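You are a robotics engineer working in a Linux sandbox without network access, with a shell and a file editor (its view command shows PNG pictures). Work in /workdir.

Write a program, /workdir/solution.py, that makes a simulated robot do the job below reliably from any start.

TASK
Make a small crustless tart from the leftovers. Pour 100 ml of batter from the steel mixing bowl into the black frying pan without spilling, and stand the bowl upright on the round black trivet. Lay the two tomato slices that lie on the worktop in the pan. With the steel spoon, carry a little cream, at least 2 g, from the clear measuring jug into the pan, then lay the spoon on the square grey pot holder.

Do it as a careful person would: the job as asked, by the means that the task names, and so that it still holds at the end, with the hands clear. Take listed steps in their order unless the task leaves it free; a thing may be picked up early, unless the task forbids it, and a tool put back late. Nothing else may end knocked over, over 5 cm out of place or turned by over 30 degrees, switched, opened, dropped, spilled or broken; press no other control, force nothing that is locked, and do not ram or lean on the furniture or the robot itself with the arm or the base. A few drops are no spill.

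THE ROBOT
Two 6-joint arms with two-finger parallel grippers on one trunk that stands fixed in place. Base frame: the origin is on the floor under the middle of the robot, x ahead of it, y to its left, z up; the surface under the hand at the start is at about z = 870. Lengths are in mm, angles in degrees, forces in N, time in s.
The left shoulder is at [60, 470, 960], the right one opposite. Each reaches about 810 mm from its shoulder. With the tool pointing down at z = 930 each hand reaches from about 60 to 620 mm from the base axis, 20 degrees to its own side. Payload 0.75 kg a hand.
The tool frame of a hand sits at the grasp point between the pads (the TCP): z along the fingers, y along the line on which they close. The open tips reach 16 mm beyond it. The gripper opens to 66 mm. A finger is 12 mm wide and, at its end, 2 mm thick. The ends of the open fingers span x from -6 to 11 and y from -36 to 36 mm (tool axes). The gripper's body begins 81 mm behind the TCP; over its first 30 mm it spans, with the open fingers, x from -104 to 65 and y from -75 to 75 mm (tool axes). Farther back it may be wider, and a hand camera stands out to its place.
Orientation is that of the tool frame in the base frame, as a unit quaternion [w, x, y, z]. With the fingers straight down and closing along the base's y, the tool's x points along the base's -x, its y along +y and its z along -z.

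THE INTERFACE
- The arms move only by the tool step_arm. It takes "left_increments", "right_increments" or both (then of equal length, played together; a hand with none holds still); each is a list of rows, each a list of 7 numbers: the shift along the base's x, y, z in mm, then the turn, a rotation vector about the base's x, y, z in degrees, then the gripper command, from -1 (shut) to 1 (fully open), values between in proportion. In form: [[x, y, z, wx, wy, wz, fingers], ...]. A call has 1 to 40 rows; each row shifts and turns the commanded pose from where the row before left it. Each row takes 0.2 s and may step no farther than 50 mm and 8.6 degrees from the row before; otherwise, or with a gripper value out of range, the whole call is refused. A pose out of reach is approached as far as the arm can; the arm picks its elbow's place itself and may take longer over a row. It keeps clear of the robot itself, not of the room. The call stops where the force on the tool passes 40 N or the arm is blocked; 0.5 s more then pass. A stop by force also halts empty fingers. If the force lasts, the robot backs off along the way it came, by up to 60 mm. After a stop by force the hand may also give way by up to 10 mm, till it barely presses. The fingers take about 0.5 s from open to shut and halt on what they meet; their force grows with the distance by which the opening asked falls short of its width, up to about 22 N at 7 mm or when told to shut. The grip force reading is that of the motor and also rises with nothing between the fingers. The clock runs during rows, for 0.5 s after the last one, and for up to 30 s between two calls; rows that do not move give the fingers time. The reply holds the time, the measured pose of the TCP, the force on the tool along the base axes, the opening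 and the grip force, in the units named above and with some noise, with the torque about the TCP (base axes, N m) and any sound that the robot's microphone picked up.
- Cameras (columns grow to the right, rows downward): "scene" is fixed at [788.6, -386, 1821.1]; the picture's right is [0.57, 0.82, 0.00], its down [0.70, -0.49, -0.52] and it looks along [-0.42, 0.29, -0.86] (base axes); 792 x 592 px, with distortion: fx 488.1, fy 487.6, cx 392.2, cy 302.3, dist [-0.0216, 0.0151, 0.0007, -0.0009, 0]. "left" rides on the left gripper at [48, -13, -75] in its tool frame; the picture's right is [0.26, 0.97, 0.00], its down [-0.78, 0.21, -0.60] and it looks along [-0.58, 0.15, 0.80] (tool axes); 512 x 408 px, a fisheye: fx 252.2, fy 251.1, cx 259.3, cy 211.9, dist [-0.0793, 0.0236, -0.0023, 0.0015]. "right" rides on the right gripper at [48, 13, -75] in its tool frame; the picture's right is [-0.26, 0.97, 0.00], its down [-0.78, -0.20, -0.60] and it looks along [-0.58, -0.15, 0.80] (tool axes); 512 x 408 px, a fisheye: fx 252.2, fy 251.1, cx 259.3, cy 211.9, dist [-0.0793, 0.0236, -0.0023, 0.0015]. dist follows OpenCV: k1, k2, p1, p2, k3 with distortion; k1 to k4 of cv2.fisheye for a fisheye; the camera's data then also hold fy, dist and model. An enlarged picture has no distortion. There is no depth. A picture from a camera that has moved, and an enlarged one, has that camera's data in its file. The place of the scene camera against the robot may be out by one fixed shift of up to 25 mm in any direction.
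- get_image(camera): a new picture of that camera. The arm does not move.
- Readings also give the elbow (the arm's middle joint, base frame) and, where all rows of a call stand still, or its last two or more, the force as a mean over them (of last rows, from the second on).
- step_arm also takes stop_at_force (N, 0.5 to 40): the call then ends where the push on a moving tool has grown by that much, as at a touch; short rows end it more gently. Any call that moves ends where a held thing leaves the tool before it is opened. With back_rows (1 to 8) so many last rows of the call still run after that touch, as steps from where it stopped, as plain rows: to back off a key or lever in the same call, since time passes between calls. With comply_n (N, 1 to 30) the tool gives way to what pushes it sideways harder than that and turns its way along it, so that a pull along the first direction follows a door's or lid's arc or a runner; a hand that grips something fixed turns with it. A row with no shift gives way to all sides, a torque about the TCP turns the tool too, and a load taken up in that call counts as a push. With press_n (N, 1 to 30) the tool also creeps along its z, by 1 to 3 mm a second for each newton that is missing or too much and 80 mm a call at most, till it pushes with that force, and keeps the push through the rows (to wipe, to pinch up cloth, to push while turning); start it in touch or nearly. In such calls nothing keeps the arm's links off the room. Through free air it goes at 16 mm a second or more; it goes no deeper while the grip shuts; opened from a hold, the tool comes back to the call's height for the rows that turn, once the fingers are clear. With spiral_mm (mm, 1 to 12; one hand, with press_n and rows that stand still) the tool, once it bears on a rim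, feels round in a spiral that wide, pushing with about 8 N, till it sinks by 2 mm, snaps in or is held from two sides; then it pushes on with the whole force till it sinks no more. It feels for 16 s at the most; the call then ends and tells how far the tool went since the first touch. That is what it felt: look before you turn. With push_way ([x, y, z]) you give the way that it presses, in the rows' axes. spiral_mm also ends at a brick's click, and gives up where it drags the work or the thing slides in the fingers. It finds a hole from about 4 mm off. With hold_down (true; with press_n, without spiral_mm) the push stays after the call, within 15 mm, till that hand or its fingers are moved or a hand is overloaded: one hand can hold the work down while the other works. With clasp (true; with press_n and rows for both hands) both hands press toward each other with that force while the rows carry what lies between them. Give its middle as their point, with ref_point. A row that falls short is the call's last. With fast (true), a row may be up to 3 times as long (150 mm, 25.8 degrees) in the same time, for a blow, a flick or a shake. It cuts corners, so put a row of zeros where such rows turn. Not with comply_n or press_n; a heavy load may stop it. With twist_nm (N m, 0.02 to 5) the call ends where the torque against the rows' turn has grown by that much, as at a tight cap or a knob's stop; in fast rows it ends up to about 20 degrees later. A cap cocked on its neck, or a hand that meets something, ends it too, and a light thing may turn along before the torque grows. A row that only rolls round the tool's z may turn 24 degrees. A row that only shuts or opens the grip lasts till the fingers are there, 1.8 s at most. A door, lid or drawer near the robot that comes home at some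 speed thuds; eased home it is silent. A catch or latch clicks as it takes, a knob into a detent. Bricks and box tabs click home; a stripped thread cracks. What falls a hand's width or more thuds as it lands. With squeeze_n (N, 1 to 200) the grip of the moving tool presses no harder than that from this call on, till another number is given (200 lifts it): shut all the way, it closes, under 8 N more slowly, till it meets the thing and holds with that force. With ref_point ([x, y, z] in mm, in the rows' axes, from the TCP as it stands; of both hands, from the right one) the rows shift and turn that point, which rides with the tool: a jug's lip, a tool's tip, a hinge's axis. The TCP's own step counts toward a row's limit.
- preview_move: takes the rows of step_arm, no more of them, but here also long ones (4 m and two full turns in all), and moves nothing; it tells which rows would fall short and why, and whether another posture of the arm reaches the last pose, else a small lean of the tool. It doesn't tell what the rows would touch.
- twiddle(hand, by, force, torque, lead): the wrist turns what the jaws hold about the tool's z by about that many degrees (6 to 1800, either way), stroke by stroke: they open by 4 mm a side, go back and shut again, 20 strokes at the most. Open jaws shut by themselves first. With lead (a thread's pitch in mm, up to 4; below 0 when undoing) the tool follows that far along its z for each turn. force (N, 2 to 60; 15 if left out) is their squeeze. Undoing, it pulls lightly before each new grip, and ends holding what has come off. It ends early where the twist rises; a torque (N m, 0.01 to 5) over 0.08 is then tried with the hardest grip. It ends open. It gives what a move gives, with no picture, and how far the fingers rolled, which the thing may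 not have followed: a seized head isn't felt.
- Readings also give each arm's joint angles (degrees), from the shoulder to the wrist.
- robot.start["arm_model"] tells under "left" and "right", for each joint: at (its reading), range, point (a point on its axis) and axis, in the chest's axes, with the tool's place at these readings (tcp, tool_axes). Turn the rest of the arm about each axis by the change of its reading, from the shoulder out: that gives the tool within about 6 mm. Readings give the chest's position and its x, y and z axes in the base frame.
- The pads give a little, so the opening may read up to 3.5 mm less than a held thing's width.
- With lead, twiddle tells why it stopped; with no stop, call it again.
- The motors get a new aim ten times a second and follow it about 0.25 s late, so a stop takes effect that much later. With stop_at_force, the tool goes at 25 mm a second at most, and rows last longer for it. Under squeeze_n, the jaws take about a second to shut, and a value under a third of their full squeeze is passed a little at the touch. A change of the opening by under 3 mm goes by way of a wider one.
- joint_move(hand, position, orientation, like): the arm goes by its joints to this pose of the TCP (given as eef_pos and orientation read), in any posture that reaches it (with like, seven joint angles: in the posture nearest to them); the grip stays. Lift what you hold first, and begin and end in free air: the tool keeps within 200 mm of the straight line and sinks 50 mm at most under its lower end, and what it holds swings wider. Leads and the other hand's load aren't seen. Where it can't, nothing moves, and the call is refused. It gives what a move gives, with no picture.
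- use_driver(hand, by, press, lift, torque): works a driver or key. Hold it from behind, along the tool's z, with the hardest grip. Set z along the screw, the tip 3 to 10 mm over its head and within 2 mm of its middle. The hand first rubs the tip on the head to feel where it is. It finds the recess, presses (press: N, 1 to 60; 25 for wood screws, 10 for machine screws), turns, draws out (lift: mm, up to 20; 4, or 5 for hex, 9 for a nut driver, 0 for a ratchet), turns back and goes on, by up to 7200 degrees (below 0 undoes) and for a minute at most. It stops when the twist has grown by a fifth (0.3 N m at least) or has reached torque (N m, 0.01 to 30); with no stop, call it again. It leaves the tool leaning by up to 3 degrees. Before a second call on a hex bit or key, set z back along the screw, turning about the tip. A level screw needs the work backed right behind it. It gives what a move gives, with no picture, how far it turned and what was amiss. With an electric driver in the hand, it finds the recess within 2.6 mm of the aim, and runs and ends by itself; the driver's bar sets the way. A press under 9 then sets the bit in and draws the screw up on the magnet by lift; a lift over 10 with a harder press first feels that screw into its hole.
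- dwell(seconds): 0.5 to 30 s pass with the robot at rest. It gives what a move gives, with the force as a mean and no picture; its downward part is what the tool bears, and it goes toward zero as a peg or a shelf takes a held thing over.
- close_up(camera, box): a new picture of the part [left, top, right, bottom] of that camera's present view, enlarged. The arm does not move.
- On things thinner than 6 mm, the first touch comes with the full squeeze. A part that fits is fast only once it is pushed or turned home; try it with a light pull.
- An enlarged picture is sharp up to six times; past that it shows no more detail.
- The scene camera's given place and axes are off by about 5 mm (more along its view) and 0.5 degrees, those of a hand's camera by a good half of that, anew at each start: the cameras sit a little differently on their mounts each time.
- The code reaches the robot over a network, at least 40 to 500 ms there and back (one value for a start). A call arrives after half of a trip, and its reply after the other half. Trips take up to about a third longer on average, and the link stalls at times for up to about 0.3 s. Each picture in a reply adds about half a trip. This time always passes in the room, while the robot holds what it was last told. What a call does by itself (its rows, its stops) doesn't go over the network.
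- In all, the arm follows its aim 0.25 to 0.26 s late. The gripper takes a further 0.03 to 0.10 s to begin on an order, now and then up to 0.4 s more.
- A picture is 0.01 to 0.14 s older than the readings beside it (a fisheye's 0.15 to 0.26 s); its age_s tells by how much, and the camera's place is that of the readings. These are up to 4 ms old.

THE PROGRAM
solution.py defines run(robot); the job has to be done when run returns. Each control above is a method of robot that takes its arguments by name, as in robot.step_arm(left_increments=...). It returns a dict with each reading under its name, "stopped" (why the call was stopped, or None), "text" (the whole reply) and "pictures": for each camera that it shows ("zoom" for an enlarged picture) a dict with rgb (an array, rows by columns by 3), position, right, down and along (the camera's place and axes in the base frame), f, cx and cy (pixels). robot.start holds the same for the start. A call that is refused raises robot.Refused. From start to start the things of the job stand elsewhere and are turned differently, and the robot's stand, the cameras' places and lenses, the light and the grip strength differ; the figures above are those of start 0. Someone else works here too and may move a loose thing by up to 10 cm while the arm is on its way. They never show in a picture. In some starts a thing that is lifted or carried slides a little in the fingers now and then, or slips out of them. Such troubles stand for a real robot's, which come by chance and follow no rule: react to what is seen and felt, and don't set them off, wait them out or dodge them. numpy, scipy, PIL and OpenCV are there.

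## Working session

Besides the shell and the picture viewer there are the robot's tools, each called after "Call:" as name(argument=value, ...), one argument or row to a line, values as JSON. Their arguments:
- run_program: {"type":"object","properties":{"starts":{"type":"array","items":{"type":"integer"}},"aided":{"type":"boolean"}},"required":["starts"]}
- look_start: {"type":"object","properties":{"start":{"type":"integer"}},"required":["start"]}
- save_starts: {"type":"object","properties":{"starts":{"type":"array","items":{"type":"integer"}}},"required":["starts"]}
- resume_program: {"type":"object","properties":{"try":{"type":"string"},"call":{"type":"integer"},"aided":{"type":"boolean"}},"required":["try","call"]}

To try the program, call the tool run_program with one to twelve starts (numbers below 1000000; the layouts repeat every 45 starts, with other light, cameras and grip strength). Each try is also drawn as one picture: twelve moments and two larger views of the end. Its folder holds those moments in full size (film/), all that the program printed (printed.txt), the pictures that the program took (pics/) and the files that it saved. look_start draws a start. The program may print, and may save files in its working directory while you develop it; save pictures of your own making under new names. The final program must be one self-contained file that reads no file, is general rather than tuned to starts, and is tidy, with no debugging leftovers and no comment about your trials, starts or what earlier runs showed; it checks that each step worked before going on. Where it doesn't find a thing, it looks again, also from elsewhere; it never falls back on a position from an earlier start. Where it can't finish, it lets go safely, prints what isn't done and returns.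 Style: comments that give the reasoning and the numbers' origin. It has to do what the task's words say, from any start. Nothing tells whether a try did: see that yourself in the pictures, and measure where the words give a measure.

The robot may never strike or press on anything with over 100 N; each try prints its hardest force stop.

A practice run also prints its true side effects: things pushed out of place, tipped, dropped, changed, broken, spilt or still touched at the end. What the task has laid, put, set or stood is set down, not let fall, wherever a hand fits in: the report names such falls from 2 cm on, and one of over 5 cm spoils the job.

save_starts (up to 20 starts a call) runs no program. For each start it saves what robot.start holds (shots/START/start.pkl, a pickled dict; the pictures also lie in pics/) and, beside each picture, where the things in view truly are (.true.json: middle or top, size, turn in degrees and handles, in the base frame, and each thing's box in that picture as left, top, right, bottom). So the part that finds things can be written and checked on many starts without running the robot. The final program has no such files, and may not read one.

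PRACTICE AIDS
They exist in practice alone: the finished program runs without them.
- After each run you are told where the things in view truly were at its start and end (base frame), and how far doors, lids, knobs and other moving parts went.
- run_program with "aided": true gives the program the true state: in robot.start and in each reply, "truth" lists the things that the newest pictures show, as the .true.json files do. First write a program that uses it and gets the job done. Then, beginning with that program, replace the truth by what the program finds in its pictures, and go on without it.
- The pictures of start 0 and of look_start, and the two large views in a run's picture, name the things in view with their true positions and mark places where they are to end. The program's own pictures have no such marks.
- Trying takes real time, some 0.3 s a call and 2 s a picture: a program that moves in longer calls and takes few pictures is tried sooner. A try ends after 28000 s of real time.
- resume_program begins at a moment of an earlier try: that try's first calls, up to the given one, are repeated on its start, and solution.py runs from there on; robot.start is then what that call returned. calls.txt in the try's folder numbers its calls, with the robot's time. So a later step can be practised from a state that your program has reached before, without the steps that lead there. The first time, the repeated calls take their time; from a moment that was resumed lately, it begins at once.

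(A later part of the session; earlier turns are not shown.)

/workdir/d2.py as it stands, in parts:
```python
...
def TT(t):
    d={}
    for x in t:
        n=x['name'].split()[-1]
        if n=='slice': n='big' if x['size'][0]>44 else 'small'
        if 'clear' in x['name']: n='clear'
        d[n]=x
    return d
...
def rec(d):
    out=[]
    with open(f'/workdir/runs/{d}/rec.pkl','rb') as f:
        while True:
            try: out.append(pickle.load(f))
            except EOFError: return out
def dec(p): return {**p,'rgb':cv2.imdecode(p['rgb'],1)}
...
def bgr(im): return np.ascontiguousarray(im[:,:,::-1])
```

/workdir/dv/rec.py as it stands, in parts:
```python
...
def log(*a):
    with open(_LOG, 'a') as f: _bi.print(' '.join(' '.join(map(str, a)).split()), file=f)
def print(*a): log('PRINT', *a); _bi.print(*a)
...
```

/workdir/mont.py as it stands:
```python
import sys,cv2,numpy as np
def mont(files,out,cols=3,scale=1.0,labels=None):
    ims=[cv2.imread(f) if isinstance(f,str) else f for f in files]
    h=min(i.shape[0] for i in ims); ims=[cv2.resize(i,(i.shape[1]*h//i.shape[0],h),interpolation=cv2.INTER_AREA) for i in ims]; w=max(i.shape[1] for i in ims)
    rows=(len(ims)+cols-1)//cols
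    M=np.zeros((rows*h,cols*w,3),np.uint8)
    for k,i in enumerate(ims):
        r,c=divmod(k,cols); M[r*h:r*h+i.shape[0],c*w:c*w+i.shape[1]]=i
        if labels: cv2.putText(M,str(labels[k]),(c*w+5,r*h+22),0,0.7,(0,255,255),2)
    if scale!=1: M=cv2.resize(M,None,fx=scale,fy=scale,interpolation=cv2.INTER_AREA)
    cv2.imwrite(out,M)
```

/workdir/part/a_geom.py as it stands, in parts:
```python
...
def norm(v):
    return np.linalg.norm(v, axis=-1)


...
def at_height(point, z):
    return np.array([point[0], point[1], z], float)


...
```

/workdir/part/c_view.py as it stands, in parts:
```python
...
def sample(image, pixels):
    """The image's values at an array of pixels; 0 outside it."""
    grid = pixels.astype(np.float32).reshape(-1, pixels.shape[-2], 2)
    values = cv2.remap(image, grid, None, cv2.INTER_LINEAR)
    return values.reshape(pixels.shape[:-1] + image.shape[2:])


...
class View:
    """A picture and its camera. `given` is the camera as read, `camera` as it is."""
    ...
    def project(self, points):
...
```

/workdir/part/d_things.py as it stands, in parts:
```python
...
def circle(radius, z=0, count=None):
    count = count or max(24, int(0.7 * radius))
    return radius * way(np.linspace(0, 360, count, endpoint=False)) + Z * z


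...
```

Call:
run_program(
  starts=[122,125,139,136,113,110,130,124,138,126,149,150],
  aided=true,
)

```text
start 122: the program ran to its end; ended at 1878 s after 1077 calls; force stops 0; side effects: spilled 10 ml or g; something was spilt; picture: runs/044_start122/film.png
truly, at the start (base frame, mm): steel mixing bowl middle [334.0, -359.0, 922.0], turned 167.0 degrees; frying pan middle [578.0, -30.0, 913.0], turned 0.0 degrees; trivet middle [623.0, -292.0, 879.0], turned 5.0 degrees; tomato slice middle [299.0, -116.0, 873.0], turned 9.0 degrees; tomato slice middle [307.0, 46.0, 873.0], turned 114.0 degrees; steel spoon middle [344.0, 146.0, 881.0], turned -1.0 degrees; measuring jug middle [440.0, 216.0, 942.0], turned -90.0 degrees; pot holder middle [337.0, 473.0, 876.0], turned -37.0 degrees
truly, at the end (base frame, mm): 
truly, parts that move: top worktop drawer slides from 0 (shut) to 475 (open) mm: 0 at the start, 0 to 0 on the way, 0 at the end; kitchen scale tare button slides from 0 (shut) to 2 (open) mm: -0 at the start, -0 to -0 on the way, -0 at the end; second worktop drawer slides from 0 (shut) to 475 (open) mm: 0 at the start, 0 to 0 on the way, 0 at the end; right base cupboard door turns from 0 (shut) to 108 (open) degrees: 0 at the start, 0 to 0 on the way, 0 at the end; egg box lid turns from 0 (shut) to 150 (open) degrees: -0 at the start, -0 to -0 on the way, -0 at the end
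Trouble: only 96 ml came out.
Trouble: nothing bears the right hand up at [ 240. -402.  941.].
Poured 103 ml of batter.
Trouble: the slice is not seen in the pan.
Trouble: the slice is not seen in the pan.
Trouble: the left arm was stopped in row 1 (left hand): the held thing left the tool; the commanded pose is now the measured one.
Trouble: the frying pan can't be found.
Trouble: the frying pan can't be found.
Trouble: the frying pan can't be found.
Trouble: the frying pan can't be found.
Trouble: the frying pan can't be found.
Trouble: the spoon can't be found.
Trouble: the spoon can't be found.
Trouble: the spoon can't be found.
Trouble: the spoon can't be found.
Trouble: the spoon can't be found.
Trouble: the spoon can't be found.
Trouble: the spoon can't be found.
Trouble: the spoon can't be found.
The tart is made.

start 125: the program ran to its end; ended at 1067 s after 632 calls; force stops 0; side effects: spilled 7 ml or g; tomato slice was dropped, not set down; something was spilt; picture: runs/044_start125/film.png
truly, at the start (base frame, mm): steel mixing bowl middle [338.0, -333.0, 922.0], turned -91.0 degrees; frying pan middle [578.0, -30.0, 913.0], turned 0.0 degrees; trivet middle [600.0, -290.0, 879.0], turned -90.0 degrees; tomato slice middle [282.0, -153.0, 873.0], turned -109.0 degrees; tomato slice middle [315.0, 9.0, 873.0], turned -175.0 degrees; steel spoon middle [344.0, 146.0, 881.0], turned -1.0 degrees; measuring jug middle [440.0, 216.0, 942.0], turned -90.0 degrees; pot holder middle [350.0, 507.0, 876.0], turned 93.0 degrees
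truly, at the end (base frame, mm): steel mixing bowl middle [601.0, -291.0, 940.0], turned -99.0 degrees; frying pan middle [578.0, -30.0, 913.0], turned 0.0 degrees; tomato slice middle [419.0, 92.0, 873.0], turned -108.0 degrees; tomato slice middle [315.0, 9.0, 873.0], turned -175.0 degrees; steel spoon middle [333.0, 486.0, 886.0], turned 49.0 degrees; measuring jug middle [440.0, 216.0, 942.0], turned -90.0 degrees; pot holder middle [351.0, 507.0, 876.0], turned 93.0 degrees
truly, parts that move: top worktop drawer slides from 0 (shut) to 475 (open) mm: 0 at the start, 0 to 0 on the way, 0 at the end; kitchen scale tare button slides from 0 (shut) to 2 (open) mm: -0 at the start, -0 to -0 on the way, -0 at the end; second worktop drawer slides from 0 (shut) to 475 (open) mm: 0 at the start, 0 to 0 on the way, 0 at the end; right base cupboard door turns from 0 (shut) to 108 (open) degrees: 0 at the start, 0 to 0 on the way, 0 at the end; left base cupboard door turns from 0 (shut) to 108 (open) degrees: 0 at the start, 0 to 0 on the way, 0 at the end
Poured 103 ml of batter.
Trouble: the right arm was stopped in row 1 (right hand): the held thing left the tool; the commanded pose is now the measured one.
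Trouble: the frying pan can't be found.
Trouble: the frying pan can't be found.
Trouble: the frying pan can't be found.
Trouble: the frying pan can't be found.
Trouble: the frying pan can't be found.
Trouble: the frying pan can't be found.
Trouble: the frying pan can't be found.
Trouble: the left arm can't reach [ 250.   87. 1171.].
Trouble: the frying pan can't be found.
Trouble: the frying pan can't be found.
Trouble: the frying pan can't be found.
The tart is made.

start 139: the program ran to its end; ended at 1070 s after 775 calls; force stops 0; side effects: tomato slice on the floor; spoon is still touched; picture: runs/044_start139/film.png
truly, at the start (base frame, mm): steel mixing bowl middle [399.0, -318.0, 922.0], turned -7.0 degrees; frying pan middle [628.0, -30.0, 913.0], turned 0.0 degrees; trivet middle [703.0, -285.0, 879.0], turned -177.0 degrees; tomato slice middle [347.0, -151.0, 873.0], turned 73.0 degrees; tomato slice middle [325.0, -29.0, 873.0], turned 140.0 degrees; steel spoon middle [394.0, 146.0, 881.0], turned -1.0 degrees; measuring jug middle [490.0, 216.0, 942.0], turned -90.0 degrees; pot holder middle [409.0, 460.0, 876.0], turned 19.0 degrees
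truly, at the end (base frame, mm): steel mixing bowl middle [705.0, -289.0, 940.0], turned -15.0 degrees; frying pan middle [628.0, -30.0, 913.0], turned 0.0 degrees; trivet middle [703.0, -285.0, 879.0], turned -177.0 degrees; tomato slice middle [784.0, -71.0, 873.0], turned -178.0 degrees; tomato slice middle [322.0, 181.0, 3.0], turned 156.0 degrees; steel spoon middle [95.0, 117.0, 1114.0], turned 138.0 degrees; measuring jug middle [490.0, 216.0, 942.0], turned -90.0 degrees; pot holder middle [409.0, 460.0, 876.0], turned 19.0 degrees
truly, parts that move: top worktop drawer slides from 0 (shut) to 475 (open) mm: 0 at the start, 0 to 0 on the way, 0 at the end; kitchen scale tare button slides from 0 (shut) to 2 (open) mm: -0 at the start, -0 to -0 on the way, -0 at the end; second worktop drawer slides from 0 (shut) to 475 (open) mm: 0 at the start, 0 to 0 on the way, 0 at the end; right base cupboard door turns from 0 (shut) to 108 (open) degrees: 0 at the start, 0 to 0 on the way, 0 at the end
Poured 99 ml of batter.
Trouble: the slice is not seen in the pan.
Trouble: the tomato slice can't be found.
Trouble: the tomato slice can't be found.
Trouble: the tomato slice can't be found.
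Trouble: the right arm was stopped in row 10 (right hand): the held thing left the tool; the commanded pose is now the measured one.
Trouble: the right arm was stopped in row 19 (right hand): the held thing left the tool; the commanded pose is now the measured one.
Trouble: the right arm was stopped in row 10 (right hand): the held thing left the tool; the commanded pose is now the measured one.
Trouble: the frying pan can't be found.
Trouble: the frying pan can't be found.
Trouble: the frying pan can't be found.
Trouble: the frying pan can't be found.
Trouble: the frying pan can't be found.
Trouble: the frying pan can't be found.
Trouble: an opening of 0.0 mm is no hold on the spoon.
Trouble: an opening of 0.0 mm is no hold on the spoon.
Trouble: an opening of 0.0 mm is no hold on the spoon.
Trouble: an opening of 0.0 mm is no hold on the spoon.
Trouble: an opening of 0.0 mm is no hold on the spoon.
Trouble: an opening of 0.0 mm is no hold on the spoon.
Trouble: an opening of 0.0 mm is no hold on the spoon.
Trouble: an opening of 0.0 mm is no hold on the spoon.
The tart is made.

start 136: the program ran to its end; ended at 1018 s after 656 calls; force stops 0; side effects: spilled 9 ml or g; something was spilt; picture: runs/044_start136/film.png
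truly, at the start (base frame, mm): steel mixing bowl middle [430.0, -310.0, 922.0], turned -90.0 degrees; frying pan middle [628.0, -30.0, 913.0], turned 0.0 degrees; trivet middle [679.0, -289.0, 879.0], turned 7.0 degrees; tomato slice middle [351.0, -72.0, 873.0], turned -17.0 degrees; tomato slice middle [349.0, 12.0, 873.0], turned -93.0 degrees; steel spoon middle [394.0, 146.0, 881.0], turned -1.0 degrees; measuring jug middle [490.0, 216.0, 942.0], turned -90.0 degrees; pot holder middle [385.0, 462.0, 876.0], turned -56.0 degrees
truly, at the end (base frame, mm): steel mixing bowl middle [681.0, -291.0, 940.0], turned -95.0 degrees; frying pan middle [628.0, -30.0, 913.0], turned 0.0 degrees; trivet middle [679.0, -289.0, 879.0], turned 7.0 degrees; tomato slice middle [489.0, -101.0, 878.0], turned -32.0 degrees; tomato slice middle [536.0, -82.0, 878.0], turned -41.0 degrees; steel spoon middle [330.0, 456.0, 885.0], turned -8.0 degrees; measuring jug middle [482.0, 216.0, 942.0], turned -95.0 degrees; pot holder middle [386.0, 462.0, 876.0], turned -56.0 degrees
truly, parts that move: top worktop drawer slides from 0 (shut) to 475 (open) mm: 0 at the start, 0 to 0 on the way, 0 at the end; kitchen scale tare button slides from 0 (shut) to 2 (open) mm: -0 at the start, -0 to -0 on the way, -0 at the end; second worktop drawer slides from 0 (shut) to 475 (open) mm: 0 at the start, 0 to 0 on the way, 0 at the end; right base cupboard door turns from 0 (shut) to 108 (open) degrees: 0 at the start, 0 to 0 on the way, 0 at the end; left base cupboard door turns from 0 (shut) to 108 (open) degrees: 0 at the start, 0 to 0 on the way, 0 at the end
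Trouble: only 97 ml came out.
Poured 101 ml of batter.
Trouble: an opening of 0.0 mm is no hold on the tomato slice.
The tart is made.

start 113: the program crashed; ended at 473 s after 280 calls; force stops 0; side effects: spilled 7 ml or g; tomato slice was dropped, not set down; something was spilt; tomato slice was let fall 5 cm into its place; picture: runs/044_start113/film.png
truly, at the start (base frame, mm): steel mixing bowl middle [358.0, -379.0, 922.0], turned 176.0 degrees; frying pan middle [578.0, -30.0, 913.0], turned 0.0 degrees; trivet middle [665.0, -292.0, 879.0], turned 87.0 degrees; tomato slice middle [280.0, -168.0, 873.0], turned -49.0 degrees; tomato slice middle [296.0, -76.0, 873.0], turned -122.0 degrees; steel spoon middle [345.0, 152.0, 881.0], turned 0.0 degrees; measuring jug middle [470.0, 280.0, 942.0], turned -179.0 degrees; pot holder middle [361.0, 463.0, 876.0], turned -174.0 degrees
truly, at the end (base frame, mm): steel mixing bowl middle [666.0, -291.0, 940.0], turned 175.0 degrees; frying pan middle [578.0, -30.0, 913.0], turned 0.0 degrees; trivet middle [665.0, -292.0, 879.0], turned 87.0 degrees; tomato slice middle [451.0, -240.0, 873.0], turned 8.0 degrees; tomato slice middle [296.0, -76.0, 873.0], turned -122.0 degrees; steel spoon middle [345.0, 152.0, 881.0], turned 0.0 degrees; measuring jug middle [470.0, 280.0, 942.0], turned -179.0 degrees; pot holder middle [361.0, 463.0, 876.0], turned -174.0 degrees; whisk middle [655.0, -435.0, 897.0], turned 2.0 degrees; top worktop drawer middle [468.0, -497.0, 746.0], slid to 0.0 (shut 0.0, open 475.0); clear plastic bowl middle [635.0, -575.0, 906.0], turned -90.0 degrees; kitchen scale middle [380.0, -630.0, 879.0], turned -90.0 degrees; oven glove middle [872.0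, -299.0, 884.0], turned -90.0 degrees; second worktop drawer middle [468.0, -497.0, 610.0], slid to 0.0 (shut 0.0, open 475.0)
truly, parts that move: top worktop drawer slides from 0 (shut) to 475 (open) mm: 0 at the start, 0 to 0 on the way, 0 at the end; kitchen scale tare button slides from 0 (shut) to 2 (open) mm: -0 at the start, -0 to -0 on the way, -0 at the end; second worktop drawer slides from 0 (shut) to 475 (open) mm: 0 at the start, 0 to 0 on the way, 0 at the end; right base cupboard door turns from 0 (shut) to 108 (open) degrees: 0 at the start, 0 to 0 on the way, 0 at the end
rouble: the slice is not seen in the pan.
Trouble: the slice is not seen in the pan.
Traceback (most recent call last):
  File "solution.py", line 1559, in run
    try: _J.do()
         ~~~~~^^
  File "solution.py", line 1483, in do
    while steps and self.attempt(steps[0][1]):
                    ~~~~~~~~~~~~^^^^^^^^^^^^^
  File "solution.py", line 1582, in attempt
    if not _attempt0(self, step): log('FAILED STEP')
           ~~~~~~~~~^^^^^^^^^^^^
  File "solution.py", line 1469, in attempt
    if self.succeeds(step):
       ~~~~~~~~~~~~~^^^^^^
  File "solution.py", line 1461, in succeeds
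    step()
    ~~~~^^
  File "solution.py", line 1479, in <lambda>
    ("laying the first slice in the pan", lambda: self.lay_slice(0)),
                                                  ~~~~~~~~~~~~~~^^^
  File "solution.py", line 1264, in lay_slice
    arm = self.take_slice(piece)
  File "solution.py", line 1254, in take_slice
    arm, hold = self.approach(piece, choose, 66)
                ~~~~~~~~~~~~~^^^^^^^^^^^^^^^^^^^
  File "solution.py", line 1087, in approach
    self.locate(thing, arm)
    ~~~~~~~~~~~^^^^^^^^^^^^
  File "solution.py", line 964, in locate
    if self.spot(thing, [self.look(arm) for arm in (None, *arms)]):
                         ~~~~~~~~~^^^^^
  File "solution.py", line 1569, in look
    v = _look0(self, arm, whole=whole)
  File "solution.py", line 1546, in send
    r = f(self, *a, **k); t = show(self, r, *a, **k)
  File "solution.py", line 925, in look
    reply = self.robot.get_image(camera=camera)
  File "solution.py", line 1531, in call
    r = getattr(s._r, name)(**kw); s.n += 1; s._keep(name, _cp.deepcopy(kw), r)
                                             ~~~~~~~^^^^^^^^^^^^^^^^^^^^^^^^^^^
  File "solution.py", line 1523, in _keep
    if k in _T and norm(np.subtract(x['centre'], _T[k]['centre'])) > 12 and not any(a.load and a.load.name.split()[-1] in (k, 'slice' * (k in ('big', 'small'))) for a in _J.arms): log('MOVED', k, _T[k]['centre'], x['centre'], x['yaw'], x['tilt'])
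                                                                                                                                                                                                                                  ~^^^^^^^
KeyError: 'yaw'

start 110: the program ran to its end; ended at 1246 s after 773 calls; force stops 0; side effects: tomato slice was dropped, not set down; picture: runs/044_start110/film.png
truly, at the start (base frame, mm): steel mixing bowl middle [424.0, -307.0, 922.0], turned -92.0 degrees; frying pan middle [678.0, -30.0, 913.0], turned 0.0 degrees; trivet middle [700.0, -290.0, 879.0], turned -90.0 degrees; tomato slice middle [388.0, -58.0, 873.0], turned -165.0 degrees; tomato slice middle [390.0, 78.0, 873.0], turned 92.0 degrees; steel spoon middle [444.0, 146.0, 881.0], turned -1.0 degrees; measuring jug middle [540.0, 216.0, 942.0], turned -90.0 degrees; pot holder middle [456.0, 501.0, 876.0], turned 18.0 degrees
truly, at the end (base frame, mm): steel mixing bowl middle [699.0, -292.0, 940.0], turned -93.0 degrees; frying pan middle [677.0, -31.0, 913.0], turned 0.0 degrees; trivet middle [700.0, -290.0, 879.0], turned -90.0 degrees; tomato slice middle [575.0, 41.0, 878.0], turned -30.0 degrees; tomato slice middle [794.0, 115.0, 873.0], turned 42.0 degrees; steel spoon middle [440.0, 459.0, 887.0], turned 65.0 degrees; measuring jug middle [537.0, 216.0, 942.0], turned -94.0 degrees; pot holder middle [459.0, 499.0, 876.0], turned 18.0 degrees
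truly, parts that move: top worktop drawer slides from 0 (shut) to 475 (open) mm: 0 at the start, 0 to 0 on the way, 0 at the end; kitchen scale tare button slides from 0 (shut) to 2 (open) mm: -0 at the start, -0 to -0 on the way, -0 at the end; second worktop drawer slides from 0 (shut) to 475 (open) mm: 0 at the start, 0 to 0 on the way, 0 at the end; right base cupboard door turns from 0 (shut) to 108 (open) degrees: 0 at the start, 0 to 0 on the way, 0 at the end; left base cupboard door turns from 0 (shut) to 108 (open) degrees: 0 at the start, 0 to 0 on the way, 0 at the end
Trouble: only 92 ml came out.
Trouble: nothing bears the right hand up at [ 335. -357.  941.].
Trouble: nothing bears the right hand up at [ 335. -357.  941.].
Poured 101 ml of batter.
Trouble: the slice is not seen in the pan.
Trouble: the tomato slice can't be found.
Trouble: the tomato slice can't be found.
Trouble: the tomato slice can't be found.
Trouble: the left arm can't reach [ 248.   89. 1175.].
Trouble: the pot holder can't be found.
The tart is made.

start 130: the program crashed; ended at 444 s after 292 calls; force stops 0; side effects: tomato slice was dropped, not set down; tomato slice was let fall 5 cm into its place; picture: runs/044_start130/film.png
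truly, at the start (base frame, mm): steel mixing bowl middle [418.0, -249.0, 922.0], turned -1.0 degrees; frying pan middle [628.0, 20.0, 913.0], turned 0.0 degrees; trivet middle [650.0, -240.0, 879.0], turned -90.0 degrees; tomato slice middle [328.0, -58.0, 873.0], turned 170.0 degrees; tomato slice middle [348.0, 130.0, 873.0], turned -95.0 degrees; steel spoon middle [394.0, 196.0, 881.0], turned -1.0 degrees; measuring jug middle [490.0, 266.0, 942.0], turned -90.0 degrees; pot holder middle [372.0, 474.0, 876.0], turned 1.0 degrees
truly, at the end (base frame, mm): steel mixing bowl middle [650.0, -240.0, 940.0], turned -11.0 degrees; frying pan middle [627.0, 19.0, 913.0], turned 0.0 degrees; trivet middle [650.0, -240.0, 879.0], turned -90.0 degrees; tomato slice middle [328.0, -58.0, 873.0], turned 170.0 degrees; tomato slice middle [478.0, -291.0, 873.0], turned -17.0 degrees; steel spoon middle [394.0, 196.0, 881.0], turned -1.0 degrees; measuring jug middle [490.0, 266.0, 942.0], turned -90.0 degrees; pot holder middle [372.0, 474.0, 876.0], turned 1.0 degrees; whisk middle [705.0, -385.0, 897.0], turned 2.0 degrees; top worktop drawer middle [518.0, -447.0, 746.0], slid to 0.0 (shut 0.0, open 475.0); kitchen scale middle [430.0, -580.0, 879.0], turned -90.0 degrees; clear plastic bowl middle [685.0, -525.0, 906.0], turned -90.0 degrees; second worktop drawer middle [518.0, -447.0, 610.0], slid to 0.0 (shut 0.0, open 475.0)
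truly, parts that move: top worktop drawer slides from 0 (shut) to 475 (open) mm: 0 at the start, 0 to 0 on the way, 0 at the end; kitchen scale tare button slides from 0 (shut) to 2 (open) mm: -0 at the start, -0 to -0 on the way, -0 at the end; second worktop drawer slides from 0 (shut) to 475 (open) mm: 0 at the start, 0 to 0 on the way, 0 at the end; right base cupboard door turns from 0 (shut) to 108 (open) degrees: 0 at the start, 0 to 0 on the way, 0 at the end
rouble: the slice is not seen in the pan.
Trouble: the slice is not seen in the pan.
Traceback (most recent call last):
  File "solution.py", line 1559, in run
    try: _J.do()
         ~~~~~^^
  File "solution.py", line 1483, in do
    while steps and self.attempt(steps[0][1]):
                    ~~~~~~~~~~~~^^^^^^^^^^^^^
  File "solution.py", line 1582, in attempt
    if not _attempt0(self, step): log('FAILED STEP')
           ~~~~~~~~~^^^^^^^^^^^^
  File "solution.py", line 1469, in attempt
    if self.succeeds(step):
       ~~~~~~~~~~~~~^^^^^^
  File "solution.py", line 1461, in succeeds
    step()
    ~~~~^^
  File "solution.py", line 1479, in <lambda>
    ("laying the first slice in the pan", lambda: self.lay_slice(0)),
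                                                  ~~~~~~~~~~~~~~^^^
  File "solution.py", line 1264, in lay_slice
    arm = self.take_slice(piece)
  File "solution.py", line 1254, in take_slice
    arm, hold = self.approach(piece, choose, 66)
                ~~~~~~~~~~~~~^^^^^^^^^^^^^^^^^^^
  File "solution.py", line 1087, in approach
    self.locate(thing, arm)
    ~~~~~~~~~~~^^^^^^^^^^^^
  File "solution.py", line 964, in locate
    if self.spot(thing, [self.look(arm) for arm in (None, *arms)]):
                         ~~~~~~~~~^^^^^
  File "solution.py", line 1569, in look
    v = _look0(self, arm, whole=whole)
  File "solution.py", line 1546, in send
    r = f(self, *a, **k); t = show(self, r, *a, **k)
  File "solution.py", line 925, in look
    reply = self.robot.get_image(camera=camera)
  File "solution.py", line 1531, in call
    r = getattr(s._r, name)(**kw); s.n += 1; s._keep(name, _cp.deepcopy(kw), r)
                                             ~~~~~~~^^^^^^^^^^^^^^^^^^^^^^^^^^^
  File "solution.py", line 1523, in _keep
    if k in _T and norm(np.subtract(x['centre'], _T[k]['centre'])) > 12 and not any(a.load and a.load.name.split()[-1] in (k, 'slice' * (k in ('big', 'small'))) for a in _J.arms): log('MOVED', k, _T[k]['centre'], x['centre'], x['yaw'], x['tilt'])
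                                                                                                                                                                                                                                  ~^^^^^^^
KeyError: 'yaw'

start 124: the program ran to its end; ended at 860 s after 627 calls; force stops 0; side effects: spoon was dropped, not set down; picture: runs/044_start124/film.png
truly, at the start (base frame, mm): steel mixing bowl middle [373.0, -346.0, 922.0], turned 175.0 degrees; frying pan middle [578.0, -30.0, 913.0], turned 0.0 degrees; trivet middle [623.0, -275.0, 879.0], turned -1.0 degrees; tomato slice middle [304.0, -48.0, 873.0], turned 100.0 degrees; tomato slice middle [296.0, 21.0, 873.0], turned -162.0 degrees; steel spoon middle [344.0, 146.0, 881.0], turned -1.0 degrees; measuring jug middle [440.0, 216.0, 942.0], turned -90.0 degrees; pot holder middle [320.0, 481.0, 876.0], turned -2.0 degrees
truly, at the end (base frame, mm): steel mixing bowl middle [625.0, -273.0, 940.0], turned 170.0 degrees; frying pan middle [578.0, -30.0, 913.0], turned 0.0 degrees; trivet middle [623.0, -275.0, 879.0], turned -1.0 degrees; tomato slice middle [478.0, -100.0, 878.0], turned -171.0 degrees; tomato slice middle [405.0, -21.0, 878.0], turned 134.0 degrees; steel spoon middle [481.0, -44.0, 906.0], turned 54.0 degrees; measuring jug middle [440.0, 216.0, 942.0], turned -93.0 degrees; pot holder middle [320.0, 481.0, 876.0], turned -2.0 degrees
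truly, parts that move: top worktop drawer slides from 0 (shut) to 475 (open) mm: 0 at the start, 0 to 0 on the way, 0 at the end; kitchen scale tare button slides from 0 (shut) to 2 (open) mm: -0 at the start, -0 to -0 on the way, -0 at the end; second worktop drawer slides from 0 (shut) to 475 (open) mm: 0 at the start, 0 to 0 on the way, 0 at the end; right base cupboard door turns from 0 (shut) to 108 (open) degrees: 0 at the start, 0 to 0 on the way, 0 at the end
Poured 98 ml of batter.
Trouble: the right arm was stopped in row 5 (right hand): the held thing left the tool; the commanded pose is now the measured one.
Trouble: the spoon can't be found.
Trouble: the spoon can't be found.
Trouble: the spoon can't be found.
Trouble: the spoon can't be found.
Trouble: the spoon can't be found.
Trouble: the spoon can't be found.
Trouble: the spoon can't be found.
The tart is made.

start 138: the program ran to its end; ended at 824 s after 517 calls; force stops 0; side effects: spoon is still touched; picture: runs/044_start138/film.png
truly, at the start (base frame, mm): steel mixing bowl middle [454.0, -352.0, 922.0], turned 111.0 degrees; frying pan middle [678.0, -30.0, 913.0], turned 0.0 degrees; trivet middle [723.0, -285.0, 879.0], turned 3.0 degrees; tomato slice middle [387.0, -81.0, 873.0], turned 153.0 degrees; tomato slice middle [406.0, 21.0, 873.0], turned -4.0 degrees; steel spoon middle [445.0, 152.0, 881.0], turned 0.0 degrees; measuring jug middle [527.0, 264.0, 942.0], turned 174.0 degrees; pot holder middle [436.0, 458.0, 876.0], turned -19.0 degrees
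truly, at the end (base frame, mm): steel mixing bowl middle [718.0, -289.0, 940.0], turned 110.0 degrees; frying pan middle [677.0, -30.0, 913.0], turned 0.0 degrees; trivet middle [723.0, -285.0, 879.0], turned 3.0 degrees; tomato slice middle [588.0, -72.0, 878.0], turned 154.0 degrees; tomato slice middle [532.0, -42.0, 878.0], turned 24.0 degrees; steel spoon middle [284.0, 38.0, 1096.0], turned -4.0 degrees; measuring jug middle [525.0, 271.0, 942.0], turned 167.0 degrees; pot holder middle [436.0, 458.0, 876.0], turned -19.0 degrees
truly, parts that move: top worktop drawer slides from 0 (shut) to 475 (open) mm: 0 at the start, 0 to 0 on the way, 0 at the end; kitchen scale tare button slides from 0 (shut) to 2 (open) mm: -0 at the start, -0 to -0 on the way, -0 at the end; second worktop drawer slides from 0 (shut) to 475 (open) mm: 0 at the start, 0 to 0 on the way, 0 at the end; right base cupboard door turns from 0 (shut) to 108 (open) degrees: 0 at the start, 0 to 0 on the way, 0 at the end
Poured 101 ml of batter.
Trouble: an opening of 0.0 mm is no hold on the spoon.
Trouble: an opening of 0.0 mm is no hold on the spoon.
Trouble: an opening of 0.0 mm is no hold on the spoon.
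Trouble: an opening of 0.0 mm is no hold on the spoon.
Trouble: an opening of 0.0 mm is no hold on the spoon.
Trouble: an opening of 0.0 mm is no hold on the spoon.
Trouble: an opening of 0.0 mm is no hold on the spoon.
Trouble: an opening of 0.0 mm is no hold on the spoon.
The tart is made.

start 126: the program ran to its end; ended at 735 s after 538 calls; force stops 1, the hardest at 40 N; side effects: tomato slice on the floor; spilled 10 ml or g; something was spilt; picture: runs/044_start126/film.png
truly, at the start (base frame, mm): steel mixing bowl middle [445.0, -365.0, 922.0], turned -96.0 degrees; frying pan middle [678.0, -30.0, 913.0], turned 0.0 degrees; trivet middle [743.0, -295.0, 879.0], turned 91.0 degrees; tomato slice middle [386.0, -69.0, 873.0], turned -147.0 degrees; tomato slice middle [362.0, 14.0, 873.0], turned 22.0 degrees; steel spoon middle [444.0, 146.0, 881.0], turned -1.0 degrees; measuring jug middle [540.0, 216.0, 942.0], turned -90.0 degrees; pot holder middle [471.0, 487.0, 876.0], turned -47.0 degrees
truly, at the end (base frame, mm): steel mixing bowl middle [744.0, -296.0, 940.0], turned -96.0 degrees; frying pan middle [676.0, -31.0, 913.0], turned 0.0 degrees; trivet middle [743.0, -295.0, 879.0], turned 91.0 degrees; tomato slice middle [700.0, 385.0, 874.0], turned -142.0 degrees; steel spoon middle [423.0, 475.0, 887.0], turned -1.0 degrees; measuring jug middle [533.0, 220.0, 942.0], turned -110.0 degrees; pot holder middle [466.0, 487.0, 876.0], turned -47.0 degrees
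truly, parts that move: top worktop drawer slides from 0 (shut) to 475 (open) mm: 0 at the start, 0 to 0 on the way, 0 at the end; kitchen scale tare button slides from 0 (shut) to 2 (open) mm: -0 at the start, -0 to -0 on the way, -0 at the end; second worktop drawer slides from 0 (shut) to 475 (open) mm: 0 at the start, 0 to 0 on the way, 0 at the end; right base cupboard door turns from 0 (shut) to 108 (open) degrees: 0 at the start, 0 to 0 on the way, 0 at the end; left base cupboard door turns from 0 (shut) to 108 (open) degrees: 0 at the start, 0 to 0 on the way, 0 at the end
Poured 100 ml of batter.
Trouble: the controller broke the call off; the robot may have moved.
Trouble: the left arm was stopped in row 6 (left hand): the force on the tool passed its limit at 40 N (the readings are from after the stop); the commanded pose is now the measured one.
Trouble: the frying pan can't be found.
Trouble: the frying pan can't be found.
The tart is made.

start 149: the program did not end by itself; ended at 2021 s after 1430 calls; force stops 0; side effects: tomato slice on the floor; spilled 8 ml or g; tomato slice was dropped, not set down; tomato slice was dropped, not set down; something was spilt; picture: runs/044_start149/film.png
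truly, at the start (base frame, mm): steel mixing bowl middle [325.0, -324.0, 922.0], turned -94.0 degrees; frying pan middle [578.0, 20.0, 913.0], turned 0.0 degrees; trivet middle [600.0, -240.0, 879.0], turned -90.0 degrees; tomato slice middle [294.0, -102.0, 873.0], turned -10.0 degrees; tomato slice middle [277.0, -8.0, 873.0], turned -165.0 degrees; steel spoon middle [345.0, 202.0, 881.0], turned 0.0 degrees; measuring jug middle [416.0, 314.0, 942.0], turned 177.0 degrees; pot holder middle [385.0, 529.0, 876.0], turned -164.0 degrees
truly, at the end (base frame, mm): steel mixing bowl middle [598.0, -241.0, 940.0], turned -107.0 degrees; frying pan middle [578.0, 20.0, 913.0], turned 0.0 degrees; trivet middle [600.0, -240.0, 879.0], turned -90.0 degrees; tomato slice middle [943.0, 68.0, 873.0], turned 71.0 degrees; steel spoon middle [344.0, 202.0, 881.0], turned 0.0 degrees; measuring jug middle [416.0, 314.0, 942.0], turned 177.0 degrees; pot holder middle [385.0, 529.0, 876.0], turned -164.0 degrees; glass serving plate middle [850.0, 250.0, 881.0], turned -90.0 degrees
truly, parts that move: top worktop drawer slides from 0 (shut) to 475 (open) mm: 0 at the start, 0 to 0 on the way, 0 at the end; kitchen scale tare button slides from 0 (shut) to 2 (open) mm: -0 at the start, -0 to -0 on the way, -0 at the end; second worktop drawer slides from 0 (shut) to 475 (open) mm: 0 at the start, 0 to 0 on the way, 0 at the end; right base cupboard door turns from 0 (shut) to 108 (open) degrees: 0 at the start, 0 to 0 on the way, -0 at the end; egg box lid turns from 0 (shut) to 150 (open) degrees: -0 at the start, -0 to -0 on the way, -0 at the end
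Poured 105 ml of batter.
Trouble: an opening of 0.0 mm is no hold on the tomato slice.
Trouble: the slice is not seen in the pan.
Trouble: the tomato slice can't be found.
Trouble: the tomato slice can't be found.
Trouble: the slice is not seen in the pan.
Trouble: the slice is not seen in the pan.
Trouble: the frying pan can't be found.
Trouble: the frying pan can't be found.
Trouble: the spoon does not stay put.
Trouble: the spoon does not stay put.
Trouble: the spoon does not stay put.
Trouble: the spoon does not stay put.
Trouble: the spoon does not stay put.
Trouble: the spoon does not stay put.
Trouble: the spoon does not stay put.

start 150: the program ran to its end; ended at 1039 s after 709 calls; force stops 0; side effects: tomato slice on the floor; spilled 6 ml or g; tomato slice is still touched; tomato slice was dropped, not set down; tomato slice was dropped, not set down; something was spilt; picture: runs/044_start150/film.png
truly, at the start (base frame, mm): steel mixing bowl middle [429.0, -404.0, 922.0], turned 96.0 degrees; frying pan middle [628.0, -30.0, 913.0], turned 0.0 degrees; trivet middle [650.0, -290.0, 879.0], turned -90.0 degrees; tomato slice middle [322.0, -153.0, 873.0], turned -65.0 degrees; tomato slice middle [327.0, 10.0, 873.0], turned 151.0 degrees; steel spoon middle [394.0, 146.0, 881.0], turned -1.0 degrees; measuring jug middle [490.0, 216.0, 942.0], turned -90.0 degrees; pot holder middle [450.0, 453.0, 876.0], turned -48.0 degrees
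truly, at the end (base frame, mm): steel mixing bowl middle [653.0, -291.0, 940.0], turned 103.0 degrees; frying pan middle [628.0, -30.0, 913.0], turned 0.0 degrees; trivet middle [650.0, -290.0, 879.0], turned -90.0 degrees; steel spoon middle [405.0, 443.0, 887.0], turned -2.0 degrees; measuring jug middle [487.0, 215.0, 942.0], turned -94.0 degrees; pot holder middle [451.0, 452.0, 876.0], turned -48.0 degrees
truly, parts that move: top worktop drawer slides from 0 (shut) to 475 (open) mm: 0 at the start, 0 to 0 on the way, 0 at the end; kitchen scale tare button slides from 0 (shut) to 2 (open) mm: -0 at the start, -0 to -0 on the way, -0 at the end; second worktop drawer slides from 0 (shut) to 475 (open) mm: 0 at the start, 0 to 0 on the way, 0 at the end; right base cupboard door turns from 0 (shut) to 108 (open) degrees: 0 at the start, 0 to 0 on the way, 0 at the end; left base cupboard door turns from 0 (shut) to 108 (open) degrees: 0 at the start, 0 to 0 on the way, 0 at the end
Poured 101 ml of batter.
Trouble: the slice is not seen in the pan.
Trouble: the tomato slice can't be found.
Trouble: the tomato slice can't be found.
Trouble: the tomato slice can't be found.
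Trouble: the slice is not seen in the pan.
Trouble: the tomato slice can't be found.
Trouble: the tomato slice can't be found.
Trouble: the tomato slice can't be found.
The tart is made.
```

```bash
cd /workdir
ls -ld --time-style=+%H:%M runs/044_* | awk '{print $6,$7}' | tr '\n' ' '; cat > t20.py <<'E'
from d2 import *
import re
for d in sorted(glob.glob(f'runs/{sys.argv[1]}_*')):
    R=rec(d[5:]); L=['']+[l for l in open(d+'/log.txt') if l[0]=='#']
    P=lambda l:np.array(re.search(r' \w\d+ \[(.*?)\]',l).group(1).split(),float)
    i=1
    while i<len(L)-1:
        if 'lay_slice/touch_down/settle' in L[i]:
            j=i
            while j<len(L)-1 and not R[j][2].get('pictures'): j+=1
            k=i
            while not R[k][2].get('pictures'): k-=1
            T0=TT(R[k][2]['truth']); n=max(('big','small'),key=lambda n:T0.get(n,{'centre':[0,0,0]})['centre'][2]); T1=TT(R[j][2]['truth'])
            seq=' '.join(f"{l.split()[2].split('/')[-1][:3]}{P(l)[2]-875:.0f}"+('/w'+re.search(r' w(\d+)',l).group(1) if 'grip' in l or 'relax' in l else '')+('!thud' if 'thud' in l else '')+('!STOP' if 'STOP' in l else '') for l in L[i:j] if ' lag ' in l and 'park' not in l)[:150]
            rel=[l for l in L[i:j] if 'relax' in l]
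            print(d[-3:],i,n,'tilt',T0[n]['tilt'],'at',(np.array(T0[n]['centre'])-T0['pan']['centre']+[88,0,0])[:2],'|',seq,'|',n in T1 and (np.array(T1[n]['centre'])-at_height(T0[n]['centre'],878),T1[n]['tilt']))
            i=j
        i+=1
E
python t20.py 044 | sed 's/array//'
```

```text
14:46 runs/044_start110 11:54 runs/044_start113 17:25 runs/044_start122 14:48 runs/044_start124 15:25 runs/044_start125 13:24 runs/044_start126 11:52 runs/044_start130 14:26 runs/044_start136 11:49 runs/044_start138 12:16 runs/044_start139 19:16 runs/044_start149 13:31 runs/044_start150 110 350 small tilt 0 at [-10. -49.] | set41 set29 set30 shi28 shi25 shi19 shi18 shi17 rel17/w38 gri20/w45 gri20/w51 shi24!thud shi122 | (([ 93., 128.,  15.]), 56)
110 397 big tilt 0 at [-60. -20.] | set35 set22 set18 set36 set23 set27 shi26 shi20 shi18 shi18 rel17/w47 gri18/w53 gri18/w59 shi27!thud shi124!thud | (([45., 91.,  0.]), 0)
113 171 big tilt 1 at [  4. -53.] | set37 set30 shi26 shi22 shi19 shi17 shi17 rel17/w46 gri18/w52 gri18/w58!thud shi26 shi108 | (([-229.,  143.,   -5.]), 0)
113 236 big tilt 1 at [  3. -54.] | set36 set31 shi27 shi23 shi19 shi18 rel18/w46 gri18/w52 gri19/w59 shi26 shi113 | (([ -42., -156.,   -5.]), 180)
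122 341 big tilt 2 at [  5. -49.] | set38 set30 shi27 shi23 shi21 shi17 shi17 rel17/w46 gri17/w52 gri17/w58 shi32 shi121 | (([243., 637.,  -1.]), 0)
122 407 big tilt 0 at [-44.   3.] | set30 shi26 shi22 shi18 shi16 shi16 rel16/w47 gri16/w52 gri16/w58!thud shi27!thud shi102 | False
122 470 big tilt 177 at [-44.   1.] | set36 set30 shi26 shi22 shi18!STOP gri18/w21 gri18/w27!thud gri18/w40 shi68 | False
124 153 small tilt 2 at [-66.  11.] | set35 set30 shi26 shi22 shi19 shi16 shi15 rel16/w39 gri16/w45 gri16/w51 shi24 shi112 | (([-18.,   3.,   1.]), 179)
124 199 big tilt 1 at [  5. -50.] | set36 set32 shi28 shi22 shi19 shi17 shi15 shi15 rel16/w46 gri19/w53 gri19/w58 shi28 shi112 | (([-16., -20.,   0.]), 0)
125 168 big tilt 2 at [  4. -47.] | set37 set30 shi28 shi23 shi19 shi16!STOP gri16/w12 gri16/w18 gri17/w39 shi67 | (([-70., 170.,   1.]), 14)
126 153 small tilt 1 at [-10. -51.] | set35 set33 set25 set25 set26 set26 shi22 shi18 shi18 rel18/w39 gri18/w45 gri18/w51 shi25 shi123 | (([7., 8., 0.]), 0)
126 201 big tilt 1 at [-63. -20.] | set32 shi30 shi28 shi18 shi18 rel18/w47 gri18/w52 gri18/w58 shi26 shi127 | (([6., 5., 0.]), 0)
130 178 small tilt 1 at [-57.   6.] | set35 set31 shi28 shi25 shi18 shi16 shi16 rel16/w38 gri16/w44 gri16/w51!thud shi32 shi105!thud | (([ -77., -128.,   -5.]), 180)
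130 242 small tilt 179 at [ -6. -48.] | set35 set28 set25 set24 set26 set26 shi21 shi20 shi18 shi18 rel19/w38 gri19/w44 gri19/w50 shi26 shi112 | (([ -56., -263.,   -5.]), 180)
136 316 big tilt 1 at [ -6. -54.] | set32 shi29 shi26 shi24 shi20 shi19 shi19 rel19/w46 gri19/w52 gri19/w58 shi32 shi131 | (([-45., -17.,   0.]), 180)
136 426 small tilt 1 at [ -8. -54.] | set42 set41 set32 shi32 shi24 shi21 shi19 shi19 rel24/w39 gri26/w45 gri24/w51 shi32 shi129 | (([4., 2., 0.]), 0)
138 148 big tilt 1 at [-10. -48.] | set35 set26 set24 set28 set27 set25 shi20 shi18 shi17 rel18/w46 gri18/w52 gri18/w58 shi29 shi125 | (([9., 6., 0.]), 0)
138 197 small tilt 1 at [-63. -19.] | set28 set24 set24 set24 set26 set29 shi30 shi24 shi20 shi17 shi18 rel17/w39 gri17/w45 gri17/w50 shi31 shi128 | (([6., 7., 0.]), 0)
139 152 small tilt 1 at [  0. -53.] | set32 set32 shi30 shi26 shi20 shi17 shi17 rel17/w36 gri17/w42 gri17/w48!thud shi27!thud shi127 | (([-218.,  264., -875.]), 0)
139 324 big tilt 3 at [ -2. -50.] | set17!STOP gri18/w44 set138 car136!STOP gri136/w23 gri136/w29 gri136/w40 shi186 | (([-230., -189.,   -5.]), 180)
139 379 big tilt 178 at [ -1. -47.] | set17!thud!STOP gri22/w22 gri21/w28 gri21/w39 shi65 | (([245.,   6.,  -5.]), 180)
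149 246 small tilt 2 at [ -3. -55.] | set36 set26 set27 set29 shi30 shi21 shi18 shi18 rel18/w39 gri18/w45 gri18/w51 shi31 shi119 | (([  3., -21.,  18.]), 91)
149 375 big tilt 2 at [ -2. -53.] | set35 set31 shi28 shi22!thud shi20 shi18 shi18 rel23/w47 gri24/w53 gri24/w59 shi38!thud shi111 | (([-60.,  24.,  10.]), 19)
149 467 big tilt 180 at [-54.   3.] | set31 shi26 shi23 shi19 shi16 shi16 rel16/w47 gri17/w53 gri17/w59 shi26!thud shi116!thud | (([507.,  45.,  -5.]), 0)
150 177 small tilt 1 at [-12. -61.] | set36 set30 shi27 shi23 shi17 shi16 rel16/w39 gri16/w45 gri16/w51 shi24 shi101 | (([38., 56., 28.]), 122)
150 388 big tilt 1 at [ -9. -58.] | set33 shi29 shi25 shi21 shi18 shi16 shi16 rel17/w47 gri17/w53 gri17/w59!thud shi25!thud shi101 | (([-210.,  631., -875.]), 180)
```

```bash
cd /workdir && cat > t21.py <<'E'
from d2 import *
import re
ims=[]
g=np.moveaxis(np.mgrid[150:-150:-1.6,150:-150:-1.6,0:1],0,-1)[:,:,0]
def plan(r,pan,cam):
    p=dec(r['pictures'][cam]); v=View(p); return bgr(sample(p['rgb'],v.project(g+pan)))
for d in sorted(glob.glob(f'runs/04[34]_*')):
    R=rec(d[5:]); L=['']+[l for l in open(d+'/log.txt') if l[0]=='#']
    n=0
    for i in range(1,len(L)-1):
        if ('lay_slice/release' in L[i] and 'release' not in L[i-1]) or ('lay_slice/touch' in L[i] and 'STOP' in L[i]):
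            n+=1
            if n>(2 if '044' in d else 1): break
            j=k=i
            while j<len(L)-1 and not R[j][2].get('pictures'): j+=1
            while 'scene' not in (R[k][2].get('pictures') or {}): k-=1
            T0=TT(R[k][2]['truth']); T1=TT(R[j][2]['truth']); m=max(('big','small'),key=lambda n:T0.get(n,{'centre':[0,0,0]})['centre'][2])
            while not ('take_slice/locate' in L[k] and 'scene' in (R[k][2].get('pictures') or {})): k-=1
            pan=at_height(np.array(T0['pan']['centre'])-[88,0,0],877); im=plan(R[k][2],pan,'scene'); c=(150-(np.array(T0[m]['centre'])-pan)[1::-1])/1.6
            mv=norm(np.array(T1[m]['centre'])-at_height(T0[m]['centre'],878)) if m in T1 else 999; ok=mv<13
            cv2.circle(im,tuple(int(x) for x in c),14,(0,200,0) if ok else (0,0,255),2); cv2.putText(im,f'{d[6:8]}_{d[-3:]} {m[0]} {mv:.0f}',(2,14),0,.5,(0,255,255),1); ims.append(im)
ims+=[ims[0]*0]*(-len(ims)%8)
cv2.imwrite('v/a.png',np.vstack([np.hstack(ims[i:i+8]) for i in range(0,len(ims),8)]))
E
python t21.py; grep -n -E "MOVED|thud|STOP|PRINT" runs/044_start126/log.txt | cut -c1-200
```

```text
126:PRINT Poured 100 ml of batter.
154:MOVED bowl [729.0, -301.0, 1013.0] [744.0, -296.0, 940.0] -96.0 0
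210:MOVED small [580.0, -81.0, 946.0] [587.0, -73.0, 878.0] 6.0 0
264:MOVED big [526.0, -51.0, 947.0] [532.0, -46.0, 878.0] -175.0 0
403:PRINT Trouble: the controller broke the call off; the robot may have moved.
404:#336 t479.8 <genexpr>/recover/grip l1 [557.2 285.5 999.9] lag 1,5,-3 F -12,7,-6 w6.2 [('heard', 'thud')]
405:#337 t482.2 <genexpr>/recover/put_back/untip l9 [ 561.1 285.1 1000.2] lag -3,5,-4 F 11,-6,8 w6.2 [('heard', 'thud, thud')]
422:MOVED big [532.0, -46.0, 878.0] [700.0, 385.0, 874.0] -142.0 176
423:MOVED small [586.0, -73.0, 878.0] [37.0, -261.0, 3.0] 161.0 0
424:MOVED jug [529.0, 169.0, 951.0] [538.0, 212.0, 942.0] -95.0 0
502:#423 t583.6 carry_cream/put_back/untip l23 [ 524.2 121.6 1026.9] lag 35,168,-36 F -20,30,-11 w3.4 STOP stopped in row 6 (left hand): the force on the tool passed its limit at 40 N (the readings ar
503:PRINT Trouble: the left arm was stopped in row 6 (left hand): the force on the tool passed its limit at 40 N (the readings are from after the stop); the commanded pose is now the measured one.
526:MOVED jug [495.0, 148.0, 970.0] [533.0, 220.0, 942.0] -110.0 0
555:PRINT Trouble: the frying pan can't be found.
585:PRINT Trouble: the frying pan can't be found.
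633:MOVED spoon [425.0, 476.0, 972.0] [423.0, 475.0, 887.0] -1.0 8
638:PRINT The tart is made.
```

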